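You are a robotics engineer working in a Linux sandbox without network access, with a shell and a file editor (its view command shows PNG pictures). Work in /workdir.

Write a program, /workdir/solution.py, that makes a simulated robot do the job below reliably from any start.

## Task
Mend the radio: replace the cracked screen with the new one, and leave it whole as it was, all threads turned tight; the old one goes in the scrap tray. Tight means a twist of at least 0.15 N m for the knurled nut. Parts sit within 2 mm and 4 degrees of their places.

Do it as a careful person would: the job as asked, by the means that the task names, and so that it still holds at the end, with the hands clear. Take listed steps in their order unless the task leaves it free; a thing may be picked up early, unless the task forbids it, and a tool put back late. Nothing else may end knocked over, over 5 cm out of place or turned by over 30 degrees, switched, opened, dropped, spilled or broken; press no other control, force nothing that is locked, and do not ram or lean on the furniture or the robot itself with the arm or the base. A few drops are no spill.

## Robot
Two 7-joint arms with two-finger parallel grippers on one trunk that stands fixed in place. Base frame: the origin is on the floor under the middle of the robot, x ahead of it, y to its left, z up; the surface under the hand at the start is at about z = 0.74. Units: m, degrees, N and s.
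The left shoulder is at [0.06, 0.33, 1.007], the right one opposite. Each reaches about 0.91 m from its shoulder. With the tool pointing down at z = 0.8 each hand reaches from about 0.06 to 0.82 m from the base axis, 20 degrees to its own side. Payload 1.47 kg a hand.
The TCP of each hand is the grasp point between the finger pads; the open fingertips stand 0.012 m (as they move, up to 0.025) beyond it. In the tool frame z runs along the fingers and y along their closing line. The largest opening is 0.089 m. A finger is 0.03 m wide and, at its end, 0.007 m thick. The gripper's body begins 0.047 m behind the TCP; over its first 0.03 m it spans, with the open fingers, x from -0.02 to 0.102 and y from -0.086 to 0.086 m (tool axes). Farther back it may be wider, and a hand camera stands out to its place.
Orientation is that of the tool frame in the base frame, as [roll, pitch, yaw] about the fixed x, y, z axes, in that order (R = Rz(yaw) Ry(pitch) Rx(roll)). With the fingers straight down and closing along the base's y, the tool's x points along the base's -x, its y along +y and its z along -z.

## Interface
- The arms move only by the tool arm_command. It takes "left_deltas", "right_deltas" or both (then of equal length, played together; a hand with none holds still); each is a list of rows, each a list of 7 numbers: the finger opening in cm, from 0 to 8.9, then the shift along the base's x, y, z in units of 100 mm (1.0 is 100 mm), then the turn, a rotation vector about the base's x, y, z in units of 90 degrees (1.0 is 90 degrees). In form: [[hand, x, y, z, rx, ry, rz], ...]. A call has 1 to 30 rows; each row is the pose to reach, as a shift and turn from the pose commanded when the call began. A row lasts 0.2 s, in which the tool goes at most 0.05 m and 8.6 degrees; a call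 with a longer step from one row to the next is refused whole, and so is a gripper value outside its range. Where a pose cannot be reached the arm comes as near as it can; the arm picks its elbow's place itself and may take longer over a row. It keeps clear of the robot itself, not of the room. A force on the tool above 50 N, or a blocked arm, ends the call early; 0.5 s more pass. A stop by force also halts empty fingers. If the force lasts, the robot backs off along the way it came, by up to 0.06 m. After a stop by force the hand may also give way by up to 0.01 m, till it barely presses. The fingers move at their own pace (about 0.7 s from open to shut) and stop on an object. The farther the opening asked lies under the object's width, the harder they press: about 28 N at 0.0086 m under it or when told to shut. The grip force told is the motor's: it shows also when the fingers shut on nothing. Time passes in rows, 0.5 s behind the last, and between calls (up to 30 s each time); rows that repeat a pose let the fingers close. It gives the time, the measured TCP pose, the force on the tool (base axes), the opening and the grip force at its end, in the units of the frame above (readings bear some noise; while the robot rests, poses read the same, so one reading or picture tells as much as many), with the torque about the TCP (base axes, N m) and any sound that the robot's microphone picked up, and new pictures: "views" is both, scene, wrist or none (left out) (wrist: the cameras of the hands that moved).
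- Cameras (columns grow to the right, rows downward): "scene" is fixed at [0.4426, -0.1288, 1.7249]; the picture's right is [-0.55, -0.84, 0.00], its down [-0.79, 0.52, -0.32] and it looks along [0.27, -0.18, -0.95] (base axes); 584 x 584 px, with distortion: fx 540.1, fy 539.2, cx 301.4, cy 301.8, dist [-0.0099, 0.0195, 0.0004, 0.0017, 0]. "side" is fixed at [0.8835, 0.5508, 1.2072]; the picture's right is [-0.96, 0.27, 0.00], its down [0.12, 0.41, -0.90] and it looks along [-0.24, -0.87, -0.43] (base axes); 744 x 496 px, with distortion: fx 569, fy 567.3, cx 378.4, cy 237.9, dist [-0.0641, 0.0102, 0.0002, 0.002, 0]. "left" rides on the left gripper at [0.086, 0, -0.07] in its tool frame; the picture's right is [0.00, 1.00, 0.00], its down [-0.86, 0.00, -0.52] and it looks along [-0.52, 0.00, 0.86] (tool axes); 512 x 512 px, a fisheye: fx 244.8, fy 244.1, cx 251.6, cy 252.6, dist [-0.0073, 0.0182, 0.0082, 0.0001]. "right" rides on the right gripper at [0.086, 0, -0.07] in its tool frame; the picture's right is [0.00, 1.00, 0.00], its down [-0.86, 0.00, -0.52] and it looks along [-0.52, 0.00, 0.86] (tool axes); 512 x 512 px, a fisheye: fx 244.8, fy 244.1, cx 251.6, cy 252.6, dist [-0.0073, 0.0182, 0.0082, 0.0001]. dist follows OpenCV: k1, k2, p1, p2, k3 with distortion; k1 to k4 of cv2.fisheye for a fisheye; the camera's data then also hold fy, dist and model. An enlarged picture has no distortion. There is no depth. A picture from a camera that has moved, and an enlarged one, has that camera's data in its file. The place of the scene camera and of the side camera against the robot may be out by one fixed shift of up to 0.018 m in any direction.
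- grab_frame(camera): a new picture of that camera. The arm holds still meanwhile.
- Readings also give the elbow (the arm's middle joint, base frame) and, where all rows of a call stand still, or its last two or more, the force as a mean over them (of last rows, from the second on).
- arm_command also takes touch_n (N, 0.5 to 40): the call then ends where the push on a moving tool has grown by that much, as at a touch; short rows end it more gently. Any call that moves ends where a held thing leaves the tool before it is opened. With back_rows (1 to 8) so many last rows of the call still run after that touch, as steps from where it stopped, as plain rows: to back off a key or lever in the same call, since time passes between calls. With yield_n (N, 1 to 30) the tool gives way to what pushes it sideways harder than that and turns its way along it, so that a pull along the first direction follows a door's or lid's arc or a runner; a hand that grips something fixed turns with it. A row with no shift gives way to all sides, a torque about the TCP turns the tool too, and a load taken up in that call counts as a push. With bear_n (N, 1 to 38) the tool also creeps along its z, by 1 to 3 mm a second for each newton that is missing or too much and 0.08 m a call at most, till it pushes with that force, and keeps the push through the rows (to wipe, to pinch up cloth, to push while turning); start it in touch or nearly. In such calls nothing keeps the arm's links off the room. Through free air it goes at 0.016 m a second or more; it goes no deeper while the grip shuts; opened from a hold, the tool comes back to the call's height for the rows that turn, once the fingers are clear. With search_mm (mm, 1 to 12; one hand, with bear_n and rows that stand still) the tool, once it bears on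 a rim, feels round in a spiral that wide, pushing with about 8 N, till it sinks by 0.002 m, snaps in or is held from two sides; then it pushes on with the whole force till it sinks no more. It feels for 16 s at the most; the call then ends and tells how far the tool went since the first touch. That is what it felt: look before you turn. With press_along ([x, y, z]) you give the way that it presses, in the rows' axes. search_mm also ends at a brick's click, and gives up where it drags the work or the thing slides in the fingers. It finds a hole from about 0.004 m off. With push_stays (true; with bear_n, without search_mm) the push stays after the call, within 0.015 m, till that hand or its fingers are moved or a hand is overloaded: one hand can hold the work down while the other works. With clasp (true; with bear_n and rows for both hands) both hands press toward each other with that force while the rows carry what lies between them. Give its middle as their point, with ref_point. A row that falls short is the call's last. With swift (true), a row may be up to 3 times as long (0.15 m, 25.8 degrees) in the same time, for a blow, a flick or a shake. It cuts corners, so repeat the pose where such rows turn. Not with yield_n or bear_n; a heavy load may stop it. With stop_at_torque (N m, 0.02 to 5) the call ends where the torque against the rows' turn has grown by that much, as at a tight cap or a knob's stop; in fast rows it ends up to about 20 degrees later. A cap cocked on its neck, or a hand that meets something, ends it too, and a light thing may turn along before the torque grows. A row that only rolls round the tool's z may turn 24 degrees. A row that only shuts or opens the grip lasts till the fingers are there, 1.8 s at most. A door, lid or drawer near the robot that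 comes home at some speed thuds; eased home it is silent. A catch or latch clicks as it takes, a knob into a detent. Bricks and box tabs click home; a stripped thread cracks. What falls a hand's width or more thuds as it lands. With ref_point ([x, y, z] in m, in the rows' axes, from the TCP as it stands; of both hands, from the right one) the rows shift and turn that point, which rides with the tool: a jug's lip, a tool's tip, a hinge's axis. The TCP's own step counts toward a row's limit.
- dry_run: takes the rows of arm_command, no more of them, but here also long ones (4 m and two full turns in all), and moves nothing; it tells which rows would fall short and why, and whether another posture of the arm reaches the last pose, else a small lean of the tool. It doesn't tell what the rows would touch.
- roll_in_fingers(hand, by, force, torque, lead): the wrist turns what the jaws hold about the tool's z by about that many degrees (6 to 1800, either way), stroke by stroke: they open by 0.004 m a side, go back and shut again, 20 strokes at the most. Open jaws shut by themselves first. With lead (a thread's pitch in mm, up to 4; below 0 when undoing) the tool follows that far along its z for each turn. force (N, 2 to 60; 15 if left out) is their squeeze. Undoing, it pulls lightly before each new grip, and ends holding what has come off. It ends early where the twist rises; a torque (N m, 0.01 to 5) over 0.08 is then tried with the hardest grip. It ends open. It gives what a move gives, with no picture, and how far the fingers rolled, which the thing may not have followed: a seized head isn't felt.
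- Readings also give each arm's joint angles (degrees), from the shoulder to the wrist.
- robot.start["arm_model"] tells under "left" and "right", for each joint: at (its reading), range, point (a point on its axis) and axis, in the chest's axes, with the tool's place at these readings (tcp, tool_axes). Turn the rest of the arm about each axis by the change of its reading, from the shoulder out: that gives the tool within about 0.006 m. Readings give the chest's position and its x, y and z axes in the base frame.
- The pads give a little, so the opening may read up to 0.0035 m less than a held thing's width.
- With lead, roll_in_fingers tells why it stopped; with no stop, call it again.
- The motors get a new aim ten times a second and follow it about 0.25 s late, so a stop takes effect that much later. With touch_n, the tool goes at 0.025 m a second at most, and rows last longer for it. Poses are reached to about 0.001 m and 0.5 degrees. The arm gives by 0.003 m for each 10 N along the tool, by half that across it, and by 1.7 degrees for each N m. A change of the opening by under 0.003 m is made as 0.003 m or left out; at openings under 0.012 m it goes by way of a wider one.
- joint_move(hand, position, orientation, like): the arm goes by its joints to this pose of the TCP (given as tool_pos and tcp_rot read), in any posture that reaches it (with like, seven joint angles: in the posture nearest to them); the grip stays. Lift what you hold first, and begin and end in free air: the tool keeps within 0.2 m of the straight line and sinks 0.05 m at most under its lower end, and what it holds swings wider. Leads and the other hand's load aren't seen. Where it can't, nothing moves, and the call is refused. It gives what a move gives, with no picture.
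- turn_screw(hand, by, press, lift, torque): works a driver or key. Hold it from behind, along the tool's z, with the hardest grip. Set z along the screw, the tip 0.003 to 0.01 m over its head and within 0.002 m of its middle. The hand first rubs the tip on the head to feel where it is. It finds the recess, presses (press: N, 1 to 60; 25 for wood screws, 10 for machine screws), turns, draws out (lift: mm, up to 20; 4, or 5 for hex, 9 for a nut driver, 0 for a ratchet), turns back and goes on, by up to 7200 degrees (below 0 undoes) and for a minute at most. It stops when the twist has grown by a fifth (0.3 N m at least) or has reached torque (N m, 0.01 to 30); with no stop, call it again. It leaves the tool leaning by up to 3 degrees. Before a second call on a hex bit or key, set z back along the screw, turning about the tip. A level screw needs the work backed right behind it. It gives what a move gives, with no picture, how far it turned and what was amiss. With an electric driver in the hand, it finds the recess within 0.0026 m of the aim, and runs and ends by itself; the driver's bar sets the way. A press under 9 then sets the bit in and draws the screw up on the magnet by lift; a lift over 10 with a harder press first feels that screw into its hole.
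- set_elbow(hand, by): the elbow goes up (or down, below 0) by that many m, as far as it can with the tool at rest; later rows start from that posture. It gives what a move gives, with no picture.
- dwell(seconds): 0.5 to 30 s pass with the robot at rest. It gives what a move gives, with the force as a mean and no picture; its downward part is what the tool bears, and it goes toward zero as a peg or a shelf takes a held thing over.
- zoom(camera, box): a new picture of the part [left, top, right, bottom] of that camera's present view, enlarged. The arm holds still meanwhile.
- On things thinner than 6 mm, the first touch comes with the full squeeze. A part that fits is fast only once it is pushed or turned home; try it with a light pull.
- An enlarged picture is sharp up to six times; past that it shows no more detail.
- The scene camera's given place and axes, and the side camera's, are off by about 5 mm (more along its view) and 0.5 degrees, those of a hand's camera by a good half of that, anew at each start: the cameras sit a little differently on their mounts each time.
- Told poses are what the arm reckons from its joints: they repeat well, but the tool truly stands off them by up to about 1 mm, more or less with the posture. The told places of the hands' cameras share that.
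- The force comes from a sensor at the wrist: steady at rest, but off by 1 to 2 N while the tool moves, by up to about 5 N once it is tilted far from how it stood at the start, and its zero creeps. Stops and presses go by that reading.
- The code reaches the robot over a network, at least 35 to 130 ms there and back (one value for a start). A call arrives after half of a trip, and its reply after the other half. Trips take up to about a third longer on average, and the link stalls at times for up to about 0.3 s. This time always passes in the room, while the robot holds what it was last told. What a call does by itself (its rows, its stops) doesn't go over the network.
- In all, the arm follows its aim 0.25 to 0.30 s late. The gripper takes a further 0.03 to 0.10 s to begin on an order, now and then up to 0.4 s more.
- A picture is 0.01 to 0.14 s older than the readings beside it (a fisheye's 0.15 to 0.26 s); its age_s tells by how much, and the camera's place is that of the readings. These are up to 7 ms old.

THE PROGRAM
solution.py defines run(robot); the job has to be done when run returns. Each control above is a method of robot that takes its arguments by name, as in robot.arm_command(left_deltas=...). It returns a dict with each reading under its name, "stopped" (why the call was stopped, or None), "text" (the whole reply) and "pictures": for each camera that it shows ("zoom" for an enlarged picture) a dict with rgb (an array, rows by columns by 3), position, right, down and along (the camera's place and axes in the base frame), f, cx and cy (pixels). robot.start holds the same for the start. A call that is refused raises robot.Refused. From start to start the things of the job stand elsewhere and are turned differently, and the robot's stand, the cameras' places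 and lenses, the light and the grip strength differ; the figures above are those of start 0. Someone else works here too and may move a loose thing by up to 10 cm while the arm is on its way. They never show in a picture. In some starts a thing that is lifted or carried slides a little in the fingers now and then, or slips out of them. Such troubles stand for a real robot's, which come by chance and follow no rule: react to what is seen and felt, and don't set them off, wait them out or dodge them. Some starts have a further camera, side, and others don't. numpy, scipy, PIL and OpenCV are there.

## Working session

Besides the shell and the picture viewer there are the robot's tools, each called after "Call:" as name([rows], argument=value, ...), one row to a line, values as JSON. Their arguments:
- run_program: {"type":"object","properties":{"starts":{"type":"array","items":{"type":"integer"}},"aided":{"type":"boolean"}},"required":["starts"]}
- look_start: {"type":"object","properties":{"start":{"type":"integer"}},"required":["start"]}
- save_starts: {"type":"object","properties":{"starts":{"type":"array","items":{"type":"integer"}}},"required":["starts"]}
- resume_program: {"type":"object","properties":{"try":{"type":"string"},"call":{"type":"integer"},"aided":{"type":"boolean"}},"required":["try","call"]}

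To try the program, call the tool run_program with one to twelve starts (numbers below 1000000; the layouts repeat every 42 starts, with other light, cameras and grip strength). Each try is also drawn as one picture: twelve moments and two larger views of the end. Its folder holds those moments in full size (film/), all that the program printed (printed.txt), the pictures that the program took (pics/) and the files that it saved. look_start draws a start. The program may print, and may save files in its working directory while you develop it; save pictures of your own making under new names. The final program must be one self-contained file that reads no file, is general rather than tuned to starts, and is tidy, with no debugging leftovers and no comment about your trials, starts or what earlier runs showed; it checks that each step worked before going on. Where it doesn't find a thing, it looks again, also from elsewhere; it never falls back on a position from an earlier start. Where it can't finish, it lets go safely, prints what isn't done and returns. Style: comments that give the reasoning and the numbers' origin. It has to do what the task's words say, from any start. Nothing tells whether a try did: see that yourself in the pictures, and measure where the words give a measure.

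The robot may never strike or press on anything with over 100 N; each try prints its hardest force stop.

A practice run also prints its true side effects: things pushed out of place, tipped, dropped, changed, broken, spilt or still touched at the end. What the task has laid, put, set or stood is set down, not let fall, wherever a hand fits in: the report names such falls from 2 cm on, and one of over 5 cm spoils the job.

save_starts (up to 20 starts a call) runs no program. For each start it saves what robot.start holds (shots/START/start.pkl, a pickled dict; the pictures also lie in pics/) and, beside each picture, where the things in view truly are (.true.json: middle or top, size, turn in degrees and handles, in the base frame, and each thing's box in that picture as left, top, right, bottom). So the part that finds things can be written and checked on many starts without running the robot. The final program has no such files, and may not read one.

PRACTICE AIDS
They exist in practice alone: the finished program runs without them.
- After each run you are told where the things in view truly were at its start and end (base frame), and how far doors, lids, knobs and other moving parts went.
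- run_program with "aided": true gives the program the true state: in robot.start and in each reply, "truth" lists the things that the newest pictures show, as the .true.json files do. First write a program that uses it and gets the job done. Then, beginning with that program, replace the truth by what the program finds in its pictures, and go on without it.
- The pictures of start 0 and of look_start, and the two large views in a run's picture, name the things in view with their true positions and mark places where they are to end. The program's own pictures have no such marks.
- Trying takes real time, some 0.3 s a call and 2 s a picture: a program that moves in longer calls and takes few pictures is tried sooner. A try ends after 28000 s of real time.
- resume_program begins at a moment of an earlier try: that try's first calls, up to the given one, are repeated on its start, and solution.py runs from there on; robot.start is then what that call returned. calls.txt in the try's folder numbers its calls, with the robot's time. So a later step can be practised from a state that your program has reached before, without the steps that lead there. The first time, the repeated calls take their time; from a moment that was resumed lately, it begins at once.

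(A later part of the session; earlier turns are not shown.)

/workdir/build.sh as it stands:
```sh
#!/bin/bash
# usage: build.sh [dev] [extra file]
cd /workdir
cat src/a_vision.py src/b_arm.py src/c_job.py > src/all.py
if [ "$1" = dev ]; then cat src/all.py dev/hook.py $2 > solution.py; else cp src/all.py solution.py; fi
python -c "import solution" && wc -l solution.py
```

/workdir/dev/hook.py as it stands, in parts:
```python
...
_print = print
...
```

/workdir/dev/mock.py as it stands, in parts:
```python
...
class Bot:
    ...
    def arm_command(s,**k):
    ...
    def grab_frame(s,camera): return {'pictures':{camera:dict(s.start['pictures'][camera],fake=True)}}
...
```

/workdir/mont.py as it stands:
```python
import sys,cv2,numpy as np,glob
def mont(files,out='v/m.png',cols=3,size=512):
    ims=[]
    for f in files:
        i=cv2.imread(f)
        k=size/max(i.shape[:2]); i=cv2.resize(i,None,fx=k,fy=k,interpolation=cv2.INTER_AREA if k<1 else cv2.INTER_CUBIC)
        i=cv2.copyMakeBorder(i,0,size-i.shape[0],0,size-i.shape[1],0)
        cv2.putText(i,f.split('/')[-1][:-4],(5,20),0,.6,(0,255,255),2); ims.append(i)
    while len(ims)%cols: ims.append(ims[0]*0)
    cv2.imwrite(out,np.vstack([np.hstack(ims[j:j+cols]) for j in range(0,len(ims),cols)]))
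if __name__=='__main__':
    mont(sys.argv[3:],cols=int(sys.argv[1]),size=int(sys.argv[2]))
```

```bash
cd /workdir && sed -n 102,122p /tmp/l189.txt; echo; sed -n 123,143p /tmp/l191.txt; echo; sed -n 177,206p /tmp/l185.txt; grep -E "#(88|90|110|112)\]" runs/049_start185/log.txt | grep -v move | cut -c1-200
```

```text
DROP left nut lifting #106 (679.4 -226.5 815.8 | 0.1 0.2 160.7)
    [ 183.6 #107] r set_fingers 1 [3.65 0.   0.   0.   0.   0.   0.  ]  -> [ 679.4 -226.4  843.9] [-179.9, 0.2, 160.7] F [0.1, 0.3, 0.0] Mz 0.01 w 0.036 g 0.0 j -17 44 37 -135 | 
    [ 184.8 #108] r set_fingers 1 [0. 0. 0. 0. 0. 0. 0.]  -> [ 679.4 -226.4  843.9] [-179.9, 0.2, 160.7] F [-0.1, 0.3, -0.1] Mz 0.01 w 0.0 g 22.3 j -17 44 37 -135 | 
unscrew the left nut: the left nut slipped out of the fingers
    [ 186.0 #109] r set_fingers 1 [4.15 0.   0.   0.   0.   0.   0.  ]  -> [ 679.4 -226.4  843.9] [-179.9, 0.2, 160.7] F [0.1, 0.3, 0.0] Mz 0.01 w 0.0413 g 0.1 j -17 44 37 -135 | 
    [ 191.0 #110] r move 22 [   4.15  -45.16  -76.07   78.1     0.26   -0.18 -157.95]  -> [ 634.6 -302.4  921.7] [-180.0, -0.3, 3.0] F [0.0, 0.3, 0.2] Mz 0.01 w 0.0413 g 0.1 j -7 22 12 3 | 
    [ 191.8 #111] r move 1 [ 4.15  0.    0.    0.    0.   -0.   -0.  ]  -> [ 634.6 -302.4  921.7] [-180.0, -0.3, 3.0] F [0.0, 0.3, 0.1] Mz 0.01 w 0.0413 g 0.0 j -7 22 12 3 | 
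    [ 193.9 #113] r move 6 [  4.15   5.68  69.38 -43.91  -0.01   0.09   6.67]  -> [ 640.  -232.7  878.4] [-179.9, -0.2, 9.7] F [0.0, 0.2, 0.0] Mz 0.0 w 0.0413 g 0.0 j -2 28 14 4 | 
    [ 196.9 #115] r move 4 [ 4.15 -1.16 -0.13 12.52 -0.04  0.05 -0.05]  -> [ 638.5 -233.1  891. ] [-179.9, -0.2, 9.7] F [-0.1, 0.2, 0.1] Mz 0.01 w 0.0413 g 0.2 j -2 26 14 4 | 
    [ 200.2 #117] r move 5 [  4.15  -4.89 -69.28  31.25  -0.04   0.06  -6.81]  -> [ 633.7 -302.3  921.9] [180.0, 0.2, 2.8] F [0.0, 0.2, 0.1] Mz 0.01 w 0.0413 g 0.0 j -7 22 11 3 | 
    [ 202.2 #119] r move 6 [  4.15  45.21  76.16 -77.97   0.01  -0.06   6.75]  -> [ 679.6 -226.2  843.9] [179.9, -0.1, 9.5] F [-0.1, 0.1, 0.0] Mz 0.01 w 0.0413 g 0.0 j -1 38 14 6 | 
    [ 204.2 #120] r roll 7 [   4.15    0.      0.      0.      0.09   -0.06 -145.54]  -> [ 679.6 -226.2  843.6] [179.8, 0.1, -136.3] F [-0.2, -0.2, -0.1] Mz 0.02 w 0.0413 g 0.0 j 19 38 -13 139 | 
  [ 204.2 #121] fit PLATE confirm<confirm_radio (648.6 -302.4 765.4 | 0.0 0.0 -150.0) d (0.7 0.5 -0.6 | 0.0 0.0 -0.3) q 0.96 pic 121
    [ 205.7 #122] r move 4 [ 4.15 -0.08 -0.92  0.03  0.02  0.03  0.  ]  -> [ 679.5 -227.3  843.8] [179.8, 0.2, -136.0] F [0.0, 0.2, 0.2] Mz 0.01 w 0.0413 g 0.0 j 19 38 -13 139 | 
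    [ 207.5 #123] r move 6 [  4.15  -0.12   0.06 -28.71  -0.08   0.    -0.01] {'touch_n': 5} -> [ 679.  -227.6  815.1] [179.8, 0.1, -136.0] F [0.1, 0.1, 0.3] Mz 0.01 w 0.0413 g 0.1 j 19 40 -13 139 | 
    [ 208.5 #124] r set_fingers 1 [0. 0. 0. 0. 0. 0. 0.]  -> [ 678.7 -226.5  815.2] [-179.9, -0.2, -136.0] F [-1.1, 2.0, 0.8] Mz 0.02 w 0.024 g 27.8 j 19 40 -13 139 | 
    [ 211.8 #125] r roll 13 [  0.   0.   0.   0.   0.  -0. 300.]  -> [ 679.5 -226.5  816.5] [179.8, -0.1, 106.0] F [0.2, 1.3, 0.4] Mz 0.0 w 0.0 g 15.2 j -15 44 33 -81 | stopped in row 11 (right hand): the held thing left the tool; the commanded pose 
    [ 213.0 #126] r move 3 [0. 0. 0. 3. 0. 0. 0.]  -> [ 679.5 -226.6  819.8] [179.8, -0.1, 106.0] F [0.0, 0.3, 0.0] Mz 0.01 w 0.0 g 15.5 j -15 44 33 -81 | 
    [ 214.2 #127] r move 3 [0. 0. 0. 3. 0. 0. 0.]  -> [ 679.4 -226.5  822.8] [179.8, -0.1, 106.0] F [-0.1, 0.2, 0.0] Mz 0.01 w 0.0 g 15.5 j -15 44 33 -81 | 
    [ 215.4 #128] r move 3 [ 0.   0.   0.  21.5  0.   0.   0. ]  -> [ 679.4 -226.3  844.2] [179.8, -0.1, 106.0] F [0.0, 0.2, 0.0] Mz 0.0 w 0.0 g 15.5 j -15 42 34 -82 | 
unscrew the left nut: the left nut slipped out of the fingers

DROP left nut lifting #129 (619.2 -303.0 816.3 | 0.1 -0.2 155.7)
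    [ 214.1 #130] r set_fingers 1 [3.65 0.   0.   0.   0.   0.   0.  ]  -> [ 619.4 -303.   844.2] [-179.9, -0.2, 155.7] F [0.0, -0.1, -0.1] Mz -0.01 w 0.0358 g 0.0 j -35 33 44 -135 | 
    [ 215.3 #131] r set_fingers 1 [0. 0. 0. 0. 0. 0. 0.]  -> [ 619.3 -303.   844.2] [-179.9, -0.2, 155.7] F [0.0, -0.1, -0.1] Mz -0.01 w 0.0 g 22.4 j -35 33 44 -135 | 
unscrew the left nut: the left nut slipped out of the fingers
    [ 216.5 #132] r set_fingers 1 [4.15 0.   0.   0.   0.   0.   0.  ]  -> [ 619.3 -303.   844.2] [-179.9, -0.2, 155.7] F [-0.2, -0.1, -0.1] Mz -0.01 w 0.0416 g 0.1 j -35 33 44 -135 | 
    [ 221.5 #133] r move 22 [   4.15   52.64  -44.2    77.8    -0.3    -0.07 -157.31]  -> [ 671.8 -347.6  922.2] [179.8, 0.2, -1.6] F [0.1, 0.2, -0.2] Mz 0.0 w 0.0416 g 0.1 j -12 30 14 4 | 
    [ 222.3 #134] r move 1 [ 4.15  0.    0.    0.    0.   -0.    0.  ]  -> [ 671.8 -347.5  922.2] [179.8, 0.2, -1.5] F [-0.1, 0.1, -0.4] Mz 0.0 w 0.0416 g 0.1 j -12 30 14 4 | 
    [ 224.3 #136] r move 6 [  4.15 -92.66  42.36 -44.06   0.06  -0.06   4.34]  -> [ 579.  -305.3  877.4] [179.9, 0.2, 2.5] F [0.1, -0.2, -0.2] Mz -0.01 w 0.0416 g 0.0 j -12 15 16 4 | 
    [ 227.4 #138] r move 4 [ 4.15 -0.58 -0.87 13.59  0.03 -0.06 -0.03]  -> [ 578.4 -305.9  891.4] [179.9, 0.2, 2.5] F [-0.1, -0.2, -0.1] Mz 0.0 w 0.0416 g 0.1 j -12 14 16 3 | 
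    [ 230.9 #140] r move 6 [  4.15  93.32 -41.22  30.59   0.03  -0.06  -4.22]  -> [ 671.4 -347.8  922. ] [180.0, 0.2, -1.8] F [0.0, 0.0, -0.1] Mz 0.0 w 0.0416 g 0.0 j -13 30 16 5 | 
    [ 232.8 #142] r move 6 [  4.15 -53.51  43.52 -78.     0.    -0.06   4.35]  -> [ 617.8 -303.4  843.9] [179.9, 0.2, 2.6] F [-0.1, 0.0, -0.1] Mz 0.0 w 0.0416 g 0.1 j -12 25 17 6 | 
    [ 234.8 #143] r roll 7 [   4.15    0.      0.      0.     -0.15   -0.08 -145.  ]  -> [ 618.4 -304.4  843.8] [179.9, -0.1, -142.6] F [-0.1, -0.2, -0.2] Mz -0.01 w 0.0416 g 0.0 j 8 25 -6 143 | 
  [ 234.8 #144] fit PLATE confirm<confirm_radio (686.2 -349.5 765.2 | 0.0 0.0 -71.6) d (1.5 -0.8 -0.8 | 0.0 0.0 -0.8) q 0.96 pic 144
    [ 236.4 #145] r move 4 [ 4.15  0.47 -0.85  0.03  0.03 -0.06  0.  ]  -> [ 619.2 -305.1  843.8] [179.9, -0.1, -142.3] F [0.1, -0.1, 0.0] Mz -0.01 w 0.0416 g 0.0 j 7 25 -6 142 | 
    [ 238.2 #146] r move 6 [  4.15  -0.2    0.17 -28.89  -0.01  -0.04  -0.01] {'touch_n': 5} -> [ 618.6 -304.1  815.2] [179.9, 0.0, -142.3] F [0.1, 0.1, 0.0] Mz 0.0 w 0.0416 g 0.0 j 8 27 -5 142 | 
    [ 239.4 #147] r set_fingers 1 [0. 0. 0. 0. 0. 0. 0.]  -> [ 618.1 -303.7  814.9] [179.9, -0.1, -142.3] F [-0.9, 1.2, 0.4] Mz 0.01 w 0.025 g 28.5 j 8 27 -5 142 | 
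    [ 243.2 #148] r roll 13 [  0.   0.   0.   0.   0.  -0. 300.]  -> [ 618.3 -300.7  816.5] [179.9, -0.4, 158.5] F [-0.3, 0.7, 0.4] Mz 0.0 w 0.0 g 15.1 j -38 38 48 -133 | stopped in row 13 (right hand): the held thing left the tool; the commanded pos
    [ 244.4 #149] r move 3 [0. 0. 0. 3. 0. 0. 0.]  -> [ 617.4 -301.4  817.5] [179.9, -0.6, 158.3] F [-1.2, 1.4, -1.3] Mz 0.0 w 0.0 g 15.0 j -38 38 48 -133 | 
    [ 245.6 #150] r move 3 [0. 0. 0. 3. 0. 0. 0.]  -> [ 617.3 -301.1  821.4] [179.9, -0.5, 158.2] F [-0.3, 0.6, -0.5] Mz 0.0 w 0.0 g 14.5 j -38 37 48 -133 | 
    [ 246.8 #151] r move 3 [ 0.   0.   0.  21.5  0.   0.   0. ]  -> [ 617.5 -301.   842.9] [179.9, -0.4, 158.2] F [0.1, 0.1, -0.3] Mz 0.0 w 0.0 g 14.8 j -39 35 50 -134 | 
unscrew the left nut: the left nut slipped out of the fingers

DROP right nut lifting #183 (476.5 -252.8 816.1 | -0.2 0.1 168.5)
    [ 320.5 #184] r set_fingers 1 [3.65 0.   0.   0.   0.   0.   0.  ]  -> [ 476.4 -252.8  844. ] [179.8, 0.1, 168.5] F [0.1, 0.2, 0.1] Mz -0.01 w 0.036 g 0.1 j -72 58 93 -113 | 
    [ 321.8 #185] r set_fingers 1 [0. 0. 0. 0. 0. 0. 0.]  -> [ 476.4 -252.8  844. ] [179.8, 0.1, 168.5] F [0.1, 0.3, 0.0] Mz -0.01 w 0.0 g 22.0 j -72 58 93 -113 | 
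unscrew the right nut: the right nut slipped out of the fingers
    [ 323.1 #186] r set_fingers 1 [4.15 0.   0.   0.   0.   0.   0.  ]  -> [ 476.4 -252.8  844. ] [179.8, 0.1, 168.5] F [0.2, 0.2, 0.1] Mz -0.01 w 0.0416 g 0.1 j -72 58 93 -113 | 
    [ 328.2 #187] r move 22 [   4.15   22.12   68.     78.      0.12    0.28 -150.18]  -> [ 498.2 -184.7  922. ] [180.0, -0.2, 18.5] F [0.1, 0.3, 0.2] Mz 0.0 w 0.0416 g 0.0 j -64 23 89 20 | 
    [ 330.5 #189] r move 6 [  4.15 -61.28 -75.24 -44.    -0.02   0.06  -7.86]  -> [ 437.4 -260.   877.8] [-179.9, 0.0, 10.4] F [0.2, 0.5, 0.0] Mz 0.0 w 0.0416 g 0.0 j -95 29 108 26 | 
    [ 334.1 #191] r move 4 [  4.15 -19.55  29.41  -1.86  -0.03  -0.01   5.05]  -> [ 417.2 -231.   876. ] [-179.9, 0.0, 15.5] F [0.3, 0.0, 0.2] Mz 0.0 w 0.0416 g 0.0 j -94 30 111 27 | 
  [ 334.1 #192] spot right nut (395.0 45.0 740.0 | 0.0 0.0 0.0)
    [ 344.3 #193] r move 7 [  4.15  41.4    9.43 -32.06  -0.03  -0.   -27.02]  -> [ 459.1 -221.2  843.9] [-180.0, -0.2, -11.5] F [0.0, 0.0, 0.0] Mz -0.01 w 0.0416 g 0.1 j -72 14 87 43 | 
  [ 344.3 #194] fit NUT_flip confirm<pick (458.5 -221.1 781.8 | 0.0 0.0 168.5) d (0.4 -0.1 -0.6 | 0.0 0.0 0.0) q 1.00 pic 194
    [ 346.0 #195] r move 4 [ 4.15 -0.07  0.08  0.03  0.01  0.06 -0.  ]  -> [ 459.  -221.2  843.9] [-180.0, -0.2, -11.4] F [0.3, 0.0, 0.0] Mz -0.01 w 0.0416 g 0.1 j -72 14 87 43 | 
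    [ 348.0 #196] r move 7 [  4.15  -0.03   0.01 -33.64   0.01   0.06  -0.03] {'touch_n': 5} -> [ 459.4 -221.   810.5] [180.0, 0.0, -11.5] F [-0.1, 0.2, 0.0] Mz 0.0 w 0.0416 g 0.0 j -57 17 72 47 | 
    [ 349.1 #197] r set_fingers 1 [0. 0. 0. 0. 0. 0. 0.]  -> [ 459.4 -221.4  810.3] [180.0, -0.1, -11.5] F [0.1, 0.3, 0.0] Mz 0.0 w 0.024 g 28.7 j -57 17 72 47 | 
    [ 350.8 #198] r move 5 [ 0.    0.    0.   33.67  0.    0.    0.  ]  -> [ 459.1 -221.3  843.3] [179.9, -0.1, -11.5] F [0.1, 0.1, -0.1] Mz 0.0 w 0.024 g 27.7 j -71 13 86 41 | 
  [ 350.8 #198] spot right nut (395.0 45.0 740.0 | 0.0 0.0 0.0)
    [ 353.4 #199] r move 14 [  0.   -63.47 266.49   0.     0.03  -0.1   59.72]  -> [401.4  21.7 843.3] [-180.0, 0.3, 43.1] F [0.1, -0.2, 0.2] Mz -0.02 w 0.0 g 23.0 j -16 32 68 29 | stopped in row 11 (right hand): the held thing left the tool; the com
unscrew the right nut: the right nut slipped out of the fingers
    [ 354.7 #200] r set_fingers 1 [4.15 0.   0.   0.   0.   0.   0.  ]  -> [401.5  21.6 843.7] [-179.9, 0.2, 43.1] F [0.0, 0.2, 0.1] Mz 0.0 w 0.0413 g 0.0 j -17 32 68 29 | 
    [ 357.4 #201] r move 10 [   4.15   95.4  -207.46   78.7     0.15   -0.26  -24.83]  -> [ 497.  -185.7  922.1] [-179.9, -0.1, 18.3] F [0.0, 0.0, 0.1] Mz 0.01 w 0.0413 g 0.1 j -65 20 89 18 | 
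    [ 360.1 #203] r move 9 [   4.15 -123.92  178.32  -48.03   -0.04    0.01   27.59]  -> [372.7  -7.4 873.7] [179.9, 0.0, 45.8] F [0.0, 0.0, 0.1] Mz 0.0 w 0.0413 g 0.1 j -33 21 82 20 | 
    [ 362.2 #205] r move 5 [  4.15   7.13 -41.6  -29.91   0.02   0.02  -4.56]  -> [380.2 -49.6 843.9] [179.8, 0.1, 41.3] F [-0.1, 0.2, 0.3] Mz -0.01 w 0.0413 g 0.2 j -39 19 82 20 | 
  [ 362.2 #206] spot right nut (395.0 45.0 740.0 | 0.0 0.0 0.0)
    [ 366.2 #207] r move 5 [ 4.15 30.31 26.34  0.03  0.06  0.02  1.81]  -> [410.8 -22.2 844. ] [179.8, 0.0, 43.1] F [0.2, 0.1, 0.1] Mz 0.0 w 0.0413 g 0.0 j -25 25 69 21 | 
  [ 366.2 #208] fit NUT_flip confirm<pick (409.9 -22.8 738.3 | 0.0 0.0 -136.9) d (0.3 -0.3 -1.8 | 0.0 0.0 -0.0) q 0.98 pic 208
    [ 367.8 #209] r move 4 [ 4.15  0.08  0.43  0.    0.04  0.04 -0.  ]  -> [410.8 -22.2 844. ] [179.8, 0.0, 43.1] F [-0.1, -0.1, 0.3] Mz 0.01 w 0.0413 g 0.1 j -25 25 69 21 | 
    [ 371.7 #210] r move 16 [  4.15  -0.07  -0.01 -75.88   0.04   0.04  -0.  ] {'touch_n': 5} -> [410.  -22.  767.5] [-179.7, -0.1, 43.1] F [0.1, 0.0, 0.3] Mz 0.0 w 0.0413 g 0.1 j -14 34 56 29 | 
    [ 373.0 #211] r set_fingers 1 [0. 0. 0. 0. 0. 0. 0.]  -> [410.1 -22.1 767.5] [-179.7, -0.1, 43.1] F [0.0, 0.3, 0.1] Mz 0.0 w 0.0248 g 27.7 j -14 34 56 29 | 
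    [ 374.6 #212] r move 5 [ 0.    0.    0.   38.93  0.    0.    0.  ]  -> [410.4 -22.5 807.1] [-179.7, -0.1, 43.1] F [0.0, 0.1, -0.1] Mz 0.0 w 0.0248 g 28.4 j -20 29 63 24 | 
DROP right nut lifting #212 (410.9 -22.6 779.7 | 0.0 0.0 -136.9)
```

```bash
cd /workdir && ls runs/049_start185 | head -60 | tr '\n' ' '; grep -c "held thing left" runs/*/log.txt | grep -v ":0" | tr '\n' ' '; grep "held thing left" runs/*/log.txt | grep roll | cut -c1-260
```

```text
calls.txt f0005.jpg f0007.jpg f0009.jpg f0012.jpg f0015.jpg f0018.jpg f0023.jpg f0025.jpg f0029.jpg f0031.jpg f0033.jpg f0036.jpg f0087.jpg f0089.jpg f0091.jpg f0093.jpg f0096.jpg f0107.jpg f0109.jpg f0111.jpg f0113.jpg f0115.jpg f0118.jpg f0128.jpg f0136.jpg f0139.jpg f0188.jpg f0190.jpg f0192.jpg f0194.jpg f0202.jpg f0204.jpg f0206.jpg f0208.jpg f0218.jpg f0220.jpg f0222.jpg f0224.jpg f0234.jpg f0236.jpg f0238.jpg f0240.jpg f0253.jpg f0255.jpg f0257.jpg f0259.jpg f0261.jpg f0277.jpg f0279.jpg f0281.jpg f0294.jpg f0296.jpg f0298.jpg f0300.jpg f0305.jpg f0307.jpg f0315.jpg f0317.jpg f0322.jpg runs/022_start0/log.txt:1 runs/022_start11/log.txt:2 runs/022_start37/log.txt:1 runs/031_start117/log.txt:1 runs/032_start130/log.txt:1 runs/033_start142/log.txt:1 runs/035_start152/log.txt:1 runs/042_start213/log.txt:1 runs/042_start221/log.txt:1 runs/045_start164/log.txt:1 runs/046_start176/log.txt:1 runs/046_start181/log.txt:2 runs/049_start185/log.txt:3 runs/049_start189/log.txt:1 runs/049_start190/log.txt:1 runs/049_start191/log.txt:1 runs/049_start195/log.txt:1 runs/033_start142/log.txt:    [ 273.6 #160] r roll 13 [  0.   0.   0.   0.   0.  -0. 300.]  -> [ 658.1 -266.9  815.9] [179.8, 0.0, 136.8] F [0.5, -0.8, 2.3] Mz -0.02 w 0.0 g 16.0 j -26 42 41 -111 | stopped in row 13 (right hand): the held thing left the tool; 
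runs/049_start185/log.txt:    [ 175.1 #100] r roll 13 [  0.   0.   0.   0.   0.  -0. 300.]  -> [ 433.6 -108.4  816. ] [179.8, 0.2, 173.7] F [-0.3, 0.9, 0.1] Mz 0.0 w 0.0 g 15.6 j -22 12 52 -130 | stopped in row 13 (right hand): the held thing left the tool; th
runs/049_start189/log.txt:    [ 211.8 #125] r roll 13 [  0.   0.   0.   0.   0.  -0. 300.]  -> [ 679.5 -226.5  816.5] [179.8, -0.1, 106.0] F [0.2, 1.3, 0.4] Mz 0.0 w 0.0 g 15.2 j -15 44 33 -81 | stopped in row 11 (right hand): the held thing left the tool; the
runs/049_start191/log.txt:    [ 243.2 #148] r roll 13 [  0.   0.   0.   0.   0.  -0. 300.]  -> [ 618.3 -300.7  816.5] [179.9, -0.4, 158.5] F [-0.3, 0.7, 0.4] Mz 0.0 w 0.0 g 15.1 j -38 38 48 -133 | stopped in row 13 (right hand): the held thing left the tool; t
```

```bash
cd /workdir && python mont.py 3 420 runs/049_start185/f0091.jpg runs/049_start189/f0116.jpg runs/049_start191/f0139.jpg runs/049_start185/f0113.jpg runs/049_start189/f0094.jpg runs/049_start191/f0094.jpg; grep -E "pic (89|91|111|113)$" runs/049_start185/log.txt | awk '$NF>0' | grep -E "q (0\.[7-9]|1\.)" | cut -c1-200; grep -E "pic (114|116|92|94)$" runs/049_start189/log.txt | grep -E "q (0\.[7-9]|1\.)" | cut -c1-200;  grep -E "pic (137|139|92|94|114|116)$" runs/049_start191/log.txt | grep -E "q (0\.[7-9]|1\.)" | cut -c1-200
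```

```text
  [ 155.9 #89] recog NUT try_level<sight (433.2 -109.6 786.9 | 0.0 0.0 179.6) d (0.4 0.4 4.9 | 0.0 0.0 -0.0) q 0.95 pic 89
  [ 155.9 #89] recog NUT try_level<sight (433.6 -109.4 788.0 | 0.0 0.0 179.6) d (-0.0 0.2 0.2 | 0.0 0.0 -0.0) q 0.95 pic 89
  [ 155.9 #89] recog NUT_flip try_level<sight (434.0 -109.2 792.9 | 0.0 0.0 179.6) d (-0.4 -0.1 5.1 | 0.0 0.0 -0.0) q 0.81 pic 89
  [ 155.9 #89] recog NUT try_level<sight (434.4 -109.0 790.1 | 0.0 0.0 179.6) d (-0.8 -0.2 -5.9 | 0.0 0.0 -0.0) q 0.95 pic 89
  [ 155.9 #89] recog NUT_flip try_level<sight (434.8 -108.8 795.1 | 0.0 0.0 179.6) d (-1.2 -0.5 -0.9 | 0.0 0.0 -0.0) q 0.84 pic 89
  [ 159.2 #91] recog NUT try_level<sight (433.0 -109.8 786.3 | 0.0 0.0 179.6) d (1.3 0.9 4.3 | 0.0 0.0 -0.0) q 0.95 pic 91
  [ 159.2 #91] recog NUT try_level<sight (433.6 -109.5 788.1 | 0.0 0.0 179.6) d (0.8 0.6 0.2 | 0.0 0.0 -0.0) q 0.95 pic 91
  [ 159.2 #91] recog NUT_flip try_level<sight (433.6 -109.5 792.0 | 0.0 0.0 179.6) d (0.8 0.5 4.1 | 0.0 0.0 -0.0) q 0.80 pic 91
  [ 159.2 #91] recog NUT try_level<sight (434.4 -109.0 790.7 | 0.0 0.0 179.6) d (-0.0 0.1 -5.3 | 0.0 0.0 -0.0) q 0.95 pic 91
  [ 159.2 #91] recog NUT_flip try_level<sight (434.9 -108.8 795.8 | 0.0 0.0 179.6) d (-0.5 -0.2 -0.2 | 0.0 0.0 -0.0) q 0.84 pic 91
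  [ 190.6 #111] recog NUT try_level<sight (448.8 -129.0 785.4 | 0.0 0.0 173.6) d (-17.5 18.4 3.4 | 0.0 0.0 0.0) q 0.95 pic 111
  [ 190.6 #111] recog NUT try_level<sight (449.2 -128.3 787.3 | 0.0 0.0 173.6) d (-17.8 17.6 -0.5 | 0.0 0.0 0.0) q 0.95 pic 111
  [ 190.6 #111] recog NUT_flip try_level<sight (449.1 -128.4 790.8 | 0.0 0.0 173.6) d (-17.8 17.7 3.0 | 0.0 0.0 0.0) q 0.77 pic 111
  [ 190.6 #111] recog NUT try_level<sight (449.7 -127.5 789.6 | 0.0 0.0 173.6) d (-18.2 16.8 -6.4 | 0.0 0.0 0.0) q 0.95 pic 111
  [ 190.6 #111] recog NUT_flip try_level<sight (450.0 -126.9 794.7 | 0.0 0.0 173.6) d (-18.4 16.2 -1.3 | 0.0 0.0 0.0) q 0.82 pic 111
  [ 194.1 #113] recog NUT try_level<sight (448.8 -128.1 786.1 | 0.0 0.0 173.6) d (0.1 -0.8 4.1 | 0.0 0.0 0.0) q 0.95 pic 113
  [ 194.1 #113] recog NUT_flip try_level<sight (448.1 -128.5 787.8 | 0.0 0.0 173.6) d (0.8 -0.4 5.8 | 0.0 0.0 0.0) q 0.74 pic 113
  [ 194.1 #113] recog NUT try_level<sight (449.3 -127.9 787.8 | 0.0 0.0 173.6) d (-0.4 -1.1 -0.0 | 0.0 0.0 0.0) q 0.95 pic 113
  [ 194.1 #113] recog NUT_flip try_level<sight (449.6 -127.7 792.3 | 0.0 0.0 173.6) d (-0.6 -1.3 4.4 | 0.0 0.0 0.0) q 0.81 pic 113
  [ 194.1 #113] recog NUT try_level<sight (450.1 -127.5 790.3 | 0.0 0.0 173.6) d (-1.2 -1.6 -5.7 | 0.0 0.0 0.0) q 0.95 pic 113
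  [ 194.1 #113] recog NUT_flip try_level<sight (450.5 -127.3 794.9 | 0.0 0.0 173.6) d (-1.5 -1.8 -1.1 | 0.0 0.0 0.0) q 0.85 pic 113
  [ 159.2 #92] recog NUT try_level<sight (678.9 -226.7 786.7 | 0.0 0.0 158.2) d (1.0 0.4 4.7 | 0.0 0.0 -0.0) q 0.95 pic 92
  [ 159.2 #92] recog NUT_flip try_level<sight (677.2 -226.7 786.6 | 0.0 0.0 158.2) d (2.5 1.0 4.6 | 0.0 0.0 -0.0) q 0.70 pic 92
  [ 159.2 #92] recog NUT try_level<sight (679.4 -226.7 787.9 | 0.0 0.0 158.2) d (0.6 0.2 0.1 | 0.0 0.0 -0.0) q 0.95 pic 92
  [ 159.2 #92] recog NUT_flip try_level<sight (679.5 -226.6 791.9 | 0.0 0.0 158.2) d (0.5 0.1 4.1 | 0.0 0.0 -0.0) q 0.77 pic 92
  [ 159.2 #92] recog NUT try_level<sight (680.1 -226.6 789.7 | 0.0 0.0 158.2) d (-0.1 -0.2 -6.3 | 0.0 0.0 -0.0) q 0.95 pic 92
  [ 159.2 #92] recog NUT_flip try_level<sight (681.0 -226.4 795.5 | 0.0 0.0 158.2) d (-0.9 -0.7 -0.5 | 0.0 0.0 -0.0) q 0.84 pic 92
  [ 162.3 #94] recog NUT try_level<sight (678.9 -226.4 786.2 | 0.0 0.0 158.2) d (0.1 -0.2 4.2 | 0.0 0.0 -0.0) q 0.95 pic 94
  [ 162.3 #94] recog NUT try_level<sight (679.5 -226.4 787.8 | 0.0 0.0 158.2) d (-0.4 -0.5 -0.1 | 0.0 0.0 -0.0) q 0.95 pic 94
  [ 162.3 #94] recog NUT_flip try_level<sight (679.3 -226.4 791.2 | 0.0 0.0 158.2) d (-0.3 -0.4 3.3 | 0.0 0.0 -0.0) q 0.80 pic 94
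  [ 162.3 #94] recog NUT try_level<sight (680.5 -226.3 790.6 | 0.0 0.0 158.2) d (-1.4 -1.0 -5.4 | 0.0 0.0 -0.0) q 0.95 pic 94
  [ 162.3 #94] recog NUT_flip try_level<sight (681.1 -226.2 795.8 | 0.0 0.0 158.2) d (-1.9 -1.3 -0.2 | 0.0 0.0 -0.0) q 0.84 pic 94
  [ 193.9 #114] recog NUT try_level<sight (678.3 -226.5 786.6 | 0.0 0.0 160.7) d (1.1 0.4 4.6 | 0.0 0.0 0.0) q 0.95 pic 114
  [ 193.9 #114] recog NUT try_level<sight (678.8 -226.4 788.0 | 0.0 0.0 160.7) d (0.6 0.2 0.1 | 0.0 0.0 0.0) q 0.95 pic 114
  [ 193.9 #114] recog NUT_flip try_level<sight (679.1 -226.4 792.4 | 0.0 0.0 160.7) d (0.4 0.0 4.6 | 0.0 0.0 0.0) q 0.80 pic 114
  [ 193.9 #114] recog NUT try_level<sight (680.0 -226.2 790.7 | 0.0 0.0 160.7) d (-0.4 -0.4 -5.3 | 0.0 0.0 0.0) q 0.95 pic 114
  [ 193.9 #114] recog NUT_flip try_level<sight (680.6 -226.1 795.9 | 0.0 0.0 160.7) d (-0.9 -0.7 -0.1 | 0.0 0.0 0.0) q 0.84 pic 114
  [ 196.9 #116] recog NUT try_level<sight (678.4 -226.4 786.6 | 0.0 0.0 160.7) d (-0.1 -0.1 4.6 | 0.0 0.0 0.0) q 0.95 pic 116
  [ 196.9 #116] recog NUT try_level<sight (679.0 -226.4 788.1 | 0.0 0.0 160.7) d (-0.6 -0.3 0.2 | 0.0 0.0 0.0) q 0.95 pic 116
  [ 196.9 #116] recog NUT_flip try_level<sight (678.8 -226.3 791.6 | 0.0 0.0 160.7) d (-0.5 -0.3 3.7 | 0.0 0.0 0.0) q 0.80 pic 116
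  [ 196.9 #116] recog NUT try_level<sight (679.9 -226.2 790.6 | 0.0 0.0 160.7) d (-1.4 -0.8 -5.4 | 0.0 0.0 0.0) q 0.95 pic 116
  [ 196.9 #116] recog NUT_flip try_level<sight (680.2 -226.2 795.2 | 0.0 0.0 160.7) d (-1.7 -0.9 -0.8 | 0.0 0.0 0.0) q 0.84 pic 116
  [ 156.7 #92] recog NUT try_level<sight (619.5 -303.3 785.6 | 0.0 0.0 150.6) d (1.0 0.5 3.6 | 0.0 0.0 0.0) q 0.97 pic 92
  [ 156.7 #92] recog NUT_flip try_level<sight (619.0 -303.2 788.1 | 0.0 0.0 150.6) d (1.5 0.7 6.1 | 0.0 0.0 0.0) q 0.73 pic 92
  [ 156.7 #92] recog NUT try_level<sight (620.2 -303.3 787.2 | 0.0 0.0 150.6) d (0.4 0.2 -0.6 | 0.0 0.0 0.0) q 0.97 pic 92
  [ 156.7 #92] recog NUT_flip try_level<sight (620.2 -303.3 791.1 | 0.0 0.0 150.6) d (0.4 0.2 3.2 | 0.0 0.0 0.0) q 0.77 pic 92
  [ 156.7 #92] recog NUT try_level<sight (620.9 -303.3 789.0 | 0.0 0.0 150.6) d (-0.3 -0.1 -7.0 | 0.0 0.0 0.0) q 0.97 pic 92
  [ 156.7 #92] recog NUT_flip try_level<sight (621.9 -303.3 795.1 | 0.0 0.0 150.6) d (-1.1 -0.7 -0.9 | 0.0 0.0 0.0) q 0.85 pic 92
  [ 160.0 #94] recog NUT try_level<sight (619.7 -303.4 786.3 | 0.0 0.0 150.6) d (-0.2 -0.0 4.3 | 0.0 0.0 0.0) q 1.00 pic 94
  [ 160.0 #94] recog NUT_flip try_level<sight (618.7 -303.3 787.4 | 0.0 0.0 150.6) d (0.7 0.4 5.4 | 0.0 0.0 0.0) q 0.73 pic 94
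  [ 160.0 #94] recog NUT try_level<sight (620.3 -303.4 787.7 | 0.0 0.0 150.6) d (-0.7 -0.3 -0.1 | 0.0 0.0 0.0) q 1.00 pic 94
  [ 160.0 #94] recog NUT_flip try_level<sight (620.1 -303.3 791.1 | 0.0 0.0 150.6) d (-0.5 -0.2 3.3 | 0.0 0.0 0.0) q 0.81 pic 94
  [ 160.0 #94] recog NUT try_level<sight (620.8 -303.4 789.2 | 0.0 0.0 150.6) d (-1.1 -0.5 -6.8 | 0.0 0.0 0.0) q 1.00 pic 94
  [ 160.0 #94] recog NUT_flip try_level<sight (621.6 -303.3 795.2 | 0.0 0.0 150.6) d (-1.9 -1.0 -0.8 | 0.0 0.0 0.0) q 0.92 pic 94
  [ 224.3 #137] recog NUT try_level<sight (617.9 -304.0 785.9 | 0.0 0.0 155.7) d (0.8 1.5 3.9 | 0.0 0.0 0.0) q 0.97 pic 137
  [ 224.3 #137] recog NUT_flip try_level<sight (617.1 -304.0 787.8 | 0.0 0.0 155.7) d (1.5 1.7 5.8 | 0.0 0.0 0.0) q 0.74 pic 137
  [ 224.3 #137] recog NUT try_level<sight (618.5 -304.1 787.4 | 0.0 0.0 155.7) d (0.2 1.2 -0.4 | 0.0 0.0 0.0) q 0.98 pic 137
  [ 224.3 #137] recog NUT_flip try_level<sight (618.8 -304.1 791.8 | 0.0 0.0 155.7) d (-0.1 1.1 3.9 | 0.0 0.0 0.0) q 0.81 pic 137
  [ 224.3 #137] recog NUT try_level<sight (619.1 -304.0 788.9 | 0.0 0.0 155.7) d (-0.4 1.0 -7.1 | 0.0 0.0 0.0) q 0.98 pic 137
  [ 224.3 #137] recog NUT_flip try_level<sight (620.3 -304.0 795.5 | 0.0 0.0 155.7) d (-1.5 0.4 -0.5 | 0.0 0.0 0.0) q 0.85 pic 137
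  [ 227.4 #139] recog NUT try_level<sight (617.6 -303.8 786.0 | 0.0 0.0 155.7) d (1.0 0.1 4.0 | 0.0 0.0 0.0) q 0.98 pic 139
  [ 227.4 #139] recog NUT_flip try_level<sight (616.5 -303.6 787.1 | 0.0 0.0 155.7) d (2.0 0.4 5.1 | 0.0 0.0 0.0) q 0.71 pic 139
  [ 227.4 #139] recog NUT try_level<sight (618.2 -303.8 787.4 | 0.0 0.0 155.7) d (0.5 -0.1 -0.4 | 0.0 0.0 0.0) q 1.00 pic 139
  [ 227.4 #139] recog NUT_flip try_level<sight (618.2 -303.8 791.4 | 0.0 0.0 155.7) d (0.4 -0.1 3.6 | 0.0 0.0 0.0) q 0.79 pic 139
  [ 227.4 #139] recog NUT try_level<sight (618.8 -303.8 789.2 | 0.0 0.0 155.7) d (-0.1 -0.4 -6.8 | 0.0 0.0 0.0) q 1.00 pic 139
  [ 227.4 #139] recog NUT_flip try_level<sight (620.0 -303.8 796.0 | 0.0 0.0 155.7) d (-1.2 -0.8 0.0 | 0.0 0.0 0.0) q 0.92 pic 139
```

View /workdir/v/m.png

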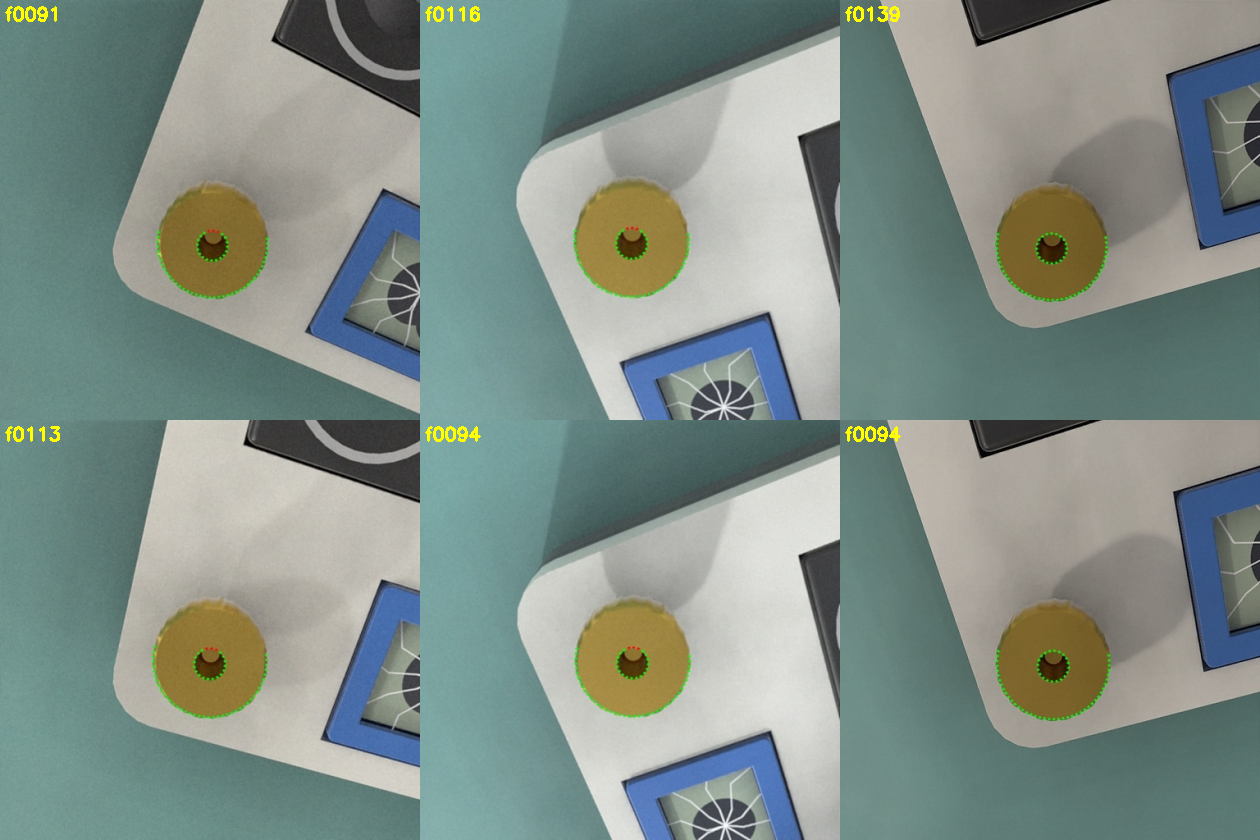

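```bash
cd /workdir && sed -n 122,127p runs/049_start189/calls.txt | cut -c1-250; cat > dev/r189.py <<'E'

def run(robot):
    def tr(r):
        return [(t['name'][:5], [round(v*1000) for v in t.get('centre', t.get('top'))], t.get('yaw')) for t in r.get('truth', []) if t['name'] in ('knurled nut', 'face plate')]
    r = robot.grab_frame(camera='right'); _print(tr(r))
    for i in range(13):
        r = robot.arm_command(right_deltas=[[0, 0, 0, 0, 0, 0, 23.07 / 90]], views='wrist')
        _print(i, np.array(r['right_tool_pos']) * 1000, r['right_tcp_rot'], r['right_ft_force'], r['right_moment'], r['right_grip_width'], r['stopped'], tr(r))
E
./build.sh dev dev/r189.py
```

```text
122 205.7 s arm_command
123 207.5 s arm_command
124 208.5 s arm_command
125 211.8 s arm_command
126 213.0 s arm_command
127 214.2 s arm_command
1532 solution.py
```

Call:
resume_program(try="049_start189", call=124, aided=true)

```text
start 189: the program ran to its end; ended at 221 s after 14 calls; force stops 0; side effects: rr nut0 is still touched; picture: runs/050_start189/film.png
truly, at the start (base frame, m): radio body middle [0.659, -0.319, 0.773], turned -150.0 degrees; new screen middle [0.73, -0.084, 0.749], turned -38.0 degrees; screen frame middle [0.626, -0.262, 0.775], turned -150.0 degrees; face plate middle [0.649, -0.302, 0.783], turned -150.0 degrees; knurled nut middle [0.679, -0.227, 0.789], turned -150.0 degrees; knurled nut middle [0.568, -0.291, 0.789], turned -150.0 degrees; cracked screen middle [0.626, -0.262, 0.77], turned -150.0 degrees; scrap top [0.664, 0.074, 0.744], turned -83.0 degrees; scrap tray middle [0.664, 0.074, 0.752], turned -83.0 degrees
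truly, at the end (base frame, m): radio body middle [0.659, -0.319, 0.773], turned -150.0 degrees; new screen middle [0.73, -0.084, 0.749], turned -38.0 degrees; screen frame middle [0.625, -0.263, 0.775], turned -150.0 degrees; face plate middle [0.649, -0.302, 0.783], turned -150.0 degrees; knurled nut middle [0.679, -0.227, 0.795], turned -70.0 degrees; knurled nut middle [0.568, -0.292, 0.789], turned -150.0 degrees; cracked screen middle [0.625, -0.263, 0.77], turned -150.0 degrees; scrap top [0.664, 0.074, 0.744], turned -83.0 degrees; leaflet middle [0.947, -0.194, 0.873], turned -75.0 degrees; scrap tray middle [0.664, 0.074, 0.752], turned -83.0 degrees
.0), ('knurl', [568, -291, 789], -150.0)]
1 [ 678.9 -227.9  815. ] [179.9, 0.1, -90.2] [-0.7, 1.5, 0.4] [0.05, -0.03, -0.26] 0.0244 None [('face ', [649, -302, 783], -150.0), ('knurl', [679, -227, 795], 82.0), ('knurl', [568, -291, 789], -150.0)]
2 [ 679.4 -227.1  814.9] [180.0, -0.2, -66.8] [0.2, 0.5, 0.3] [-0.04, 0.01, 0.03] 0.0244 None [('face ', [649, -302, 783], -150.0), ('knurl', [679, -227, 795], 82.0), ('knurl', [568, -291, 789], -150.0)]
3 [ 678.9 -227.   814.3] [179.9, -0.3, -43.9] [0.6, 0.0, 0.2] [-0.07, -0.01, 0.0] 0.0248 None [('face ', [648, -302, 783], -149.0), ('knurl', [677, -226, 795], 82.0), ('knurl', [567, -292, 789], -149.0)]
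4 [ 679.4 -227.1  815.6] [180.0, -0.4, -20.8] [0.4, 2.2, 0.2] [0.01, 0.0, 0.0] 0.0248 None [('face ', [648, -302, 783], -149.0), ('knurl', [677, -227, 796], 105.0), ('knurl', [568, -292, 789], -149.0)]
5 [ 679.4 -226.4  815. ] [-179.9, -0.3, 2.5] [2.4, 3.4, -0.6] [0.07, -0.08, 0.01] 0.0248 None [('face ', [648, -302, 783], -149.0), ('knurl', [677, -227, 796], 129.0), ('knurl', [568, -292, 789], -149.0)]
6 [ 679.2 -225.3  815.2] [179.9, -0.3, 25.5] [1.1, 3.5, -0.1] [0.03, -0.05, 0.0] 0.0248 None [('face ', [648, -302, 783], -149.0), ('knurl', [677, -227, 796], 152.0), ('knurl', [568, -292, 789], -149.0)]
7 [ 678.9 -224.8  815.3] [-179.7, -0.2, 48.5] [0.7, 3.8, -0.8] [0.08, 0.0, 0.0] 0.0248 None [('face ', [648, -302, 783], -149.0), ('knurl', [677, -227, 796], 175.0), ('knurl', [568, -292, 789], -149.0)]
8 [ 678.5 -224.6  814.5] [-179.7, -0.3, 71.6] [-0.7, 5.0, 0.1] [0.12, 0.04, 0.01] 0.0248 None [('face ', [648, -302, 783], -149.0), ('knurl', [678, -227, 795], -162.0), ('knurl', [568, -292, 789], -149.0)]
9 [ 678.2 -224.9  814.9] [-179.8, -0.4, 94.9] [-0.2, 4.5, -0.4] [0.1, 0.02, 0.01] 0.0248 None [('face ', [648, -302, 783], -149.0), ('knurl', [678, -227, 795], -139.0), ('knurl', [568, -292, 789], -149.0)]
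10 [ 677.6 -225.   814.3] [179.9, -0.3, 117.7] [-2.1, 4.2, 0.4] [0.08, 0.02, 0.01] 0.0248 None [('face ', [648, -302, 783], -149.0), ('knurl', [678, -227, 795], -116.0), ('knurl', [568, -292, 789], -149.0)]
11 [ 677.4 -225.9  814.4] [179.8, -0.3, 140.9] [-3.1, 3.4, 0.2] [0.05, 0.09, 0.01] 0.0248 None [('face ', [649, -302, 783], -150.0), ('knurl', [679, -227, 795], -93.0), ('knurl', [568, -292, 789], -150.0)]
12 [ 677.4 -226.5  814.2] [180.0, -0.3, 163.9] [-3.5, 2.2, 0.6] [0.02, 0.09, 0.01] 0.0248 None [('face ', [649, -302, 783], -150.0), ('knurl', [679, -227, 795], -70.0), ('knurl', [568, -292, 789], -150.0)]
```

```bash
cd /workdir && cat runs/050_start189/printed.txt | head -3 | cut -c1-250; cat > dev/r189.py <<'E'

def run(robot):
    def tr(r):
        return [(t['name'][:5], [round(v*1000) for v in t.get('centre', t.get('top'))], t.get('yaw')) for t in r.get('truth', []) if t['name'] in ('knurled nut', 'face plate')][:2]
    r = robot.grab_frame(camera='right'); _print(tr(r))
    for i in range(4):
        r = robot.arm_command(right_deltas=[[0, 0, 0, 0.03, 0, 0, 0]] * 3, views='wrist')
        _print(i, np.array(r['right_tool_pos']) * 1000, r['right_ft_force'], r['right_moment'], r['right_grip_width'], r['stopped'], tr(r))
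E
./build.sh dev dev/r189.py; grep -B1 -A3 "roll 13" runs/033_start142/log.txt | grep -B2 "held thing left" | cut -c1-220
```

```text
[('face ', [649, -302, 783], -150.0), ('knurl', [679, -227, 795], 81.0), ('knurl', [568, -291, 789], -150.0)]
0 [ 678.4 -227.8  815.1] [179.8, -0.2, -113.4] [-2.7, 0.7, 1.0] [-0.02, 0.06, -0.11] 0.0248 None [('face ', [649, -302, 783], -150.0), ('knurl', [679, -227, 795], 82.0), ('knurl', [568, -291, 789], -150.0)]
1 [ 678.9 -227.9  815. ] [179.9, 0.1, -90.2] [-0.7, 1.5, 0.4] [0.05, -0.03, -0.26] 0.0244 None [('face ', [649, -302, 783], -150.0), ('knurl', [679, -227, 795], 82.0), ('knurl', [568, -291, 789], -150.0)]
1532 solution.py
--
    [ 270.4 #159] r set_fingers 1 [0. 0. 0. 0. 0. 0. 0.]  -> [ 657.9 -267.3  814.8] [180.0, -0.1, -139.8] F [0.6, -2.1, 0.3] Mz 0.03 w 0.024 g 27.9 j 15 35 -11 140 | 
    [ 273.6 #160] r roll 13 [  0.   0.   0.   0.   0.  -0. 300.]  -> [ 658.1 -266.9  815.9] [179.8, 0.0, 136.8] F [0.5, -0.8, 2.3] Mz -0.02 w 0.0 g 16.0 j -26 42 41 -111 | stopped in row 13 (right hand): the held thing l
```

Call:
resume_program(try="049_start189", call=124, aided=true)

```text
start 189: the program ran to its end; ended at 213 s after 5 calls; force stops 0; side effects: rr nut0 is still touched; picture: runs/051_start189/film.png
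truly, at the start (base frame, m): radio body middle [0.659, -0.319, 0.773], turned -150.0 degrees; new screen middle [0.73, -0.084, 0.749], turned -38.0 degrees; screen frame middle [0.626, -0.262, 0.775], turned -150.0 degrees; face plate middle [0.649, -0.302, 0.783], turned -150.0 degrees; knurled nut middle [0.679, -0.227, 0.789], turned -150.0 degrees; knurled nut middle [0.568, -0.291, 0.789], turned -150.0 degrees; cracked screen middle [0.626, -0.262, 0.77], turned -150.0 degrees; scrap top [0.664, 0.074, 0.744], turned -83.0 degrees; scrap tray middle [0.664, 0.074, 0.752], turned -83.0 degrees
truly, at the end (base frame, m): radio body middle [0.659, -0.319, 0.773], turned -150.0 degrees; new screen middle [0.73, -0.084, 0.749], turned -38.0 degrees; screen frame middle [0.625, -0.262, 0.775], turned -150.0 degrees; face plate middle [0.649, -0.302, 0.783], turned -150.0 degrees; knurled nut middle [0.679, -0.227, 0.807], turned 81.0 degrees; knurled nut middle [0.568, -0.291, 0.789], turned -150.0 degrees; cracked screen middle [0.625, -0.262, 0.77], turned -150.0 degrees; scrap top [0.664, 0.074, 0.744], turned -83.0 degrees; leaflet middle [0.947, -0.194, 0.873], turned -75.0 degrees; scrap tray middle [0.664, 0.074, 0.752], turned -83.0 degrees
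[('face ', [649, -302, 783], -150.0), ('knurl', [679, -227, 795], 81.0)]
0 [ 678.9 -227.   818.3] [-1.7, 1.2, 0.5] [-0.02, 0.07, 0.01] 0.024 None [('face ', [649, -302, 783], -150.0), ('knurl', [679, -227, 798], 81.0)]
1 [ 679.1 -227.1  821.3] [0.1, 0.1, -0.1] [-0.01, 0.02, 0.01] 0.024 None [('face ', [649, -302, 783], -150.0), ('knurl', [679, -227, 801], 81.0)]
2 [ 679.1 -227.   824.2] [0.1, 0.2, -0.1] [-0.02, 0.02, 0.0] 0.024 None [('face ', [649, -302, 783], -150.0), ('knurl', [679, -227, 804], 81.0)]
3 [ 679.1 -226.9  827.1] [0.1, 0.1, -0.1] [-0.01, 0.02, 0.0] 0.024 None [('face ', [649, -302, 783], -150.0), ('knurl', [679, -227, 807], 81.0)]
```

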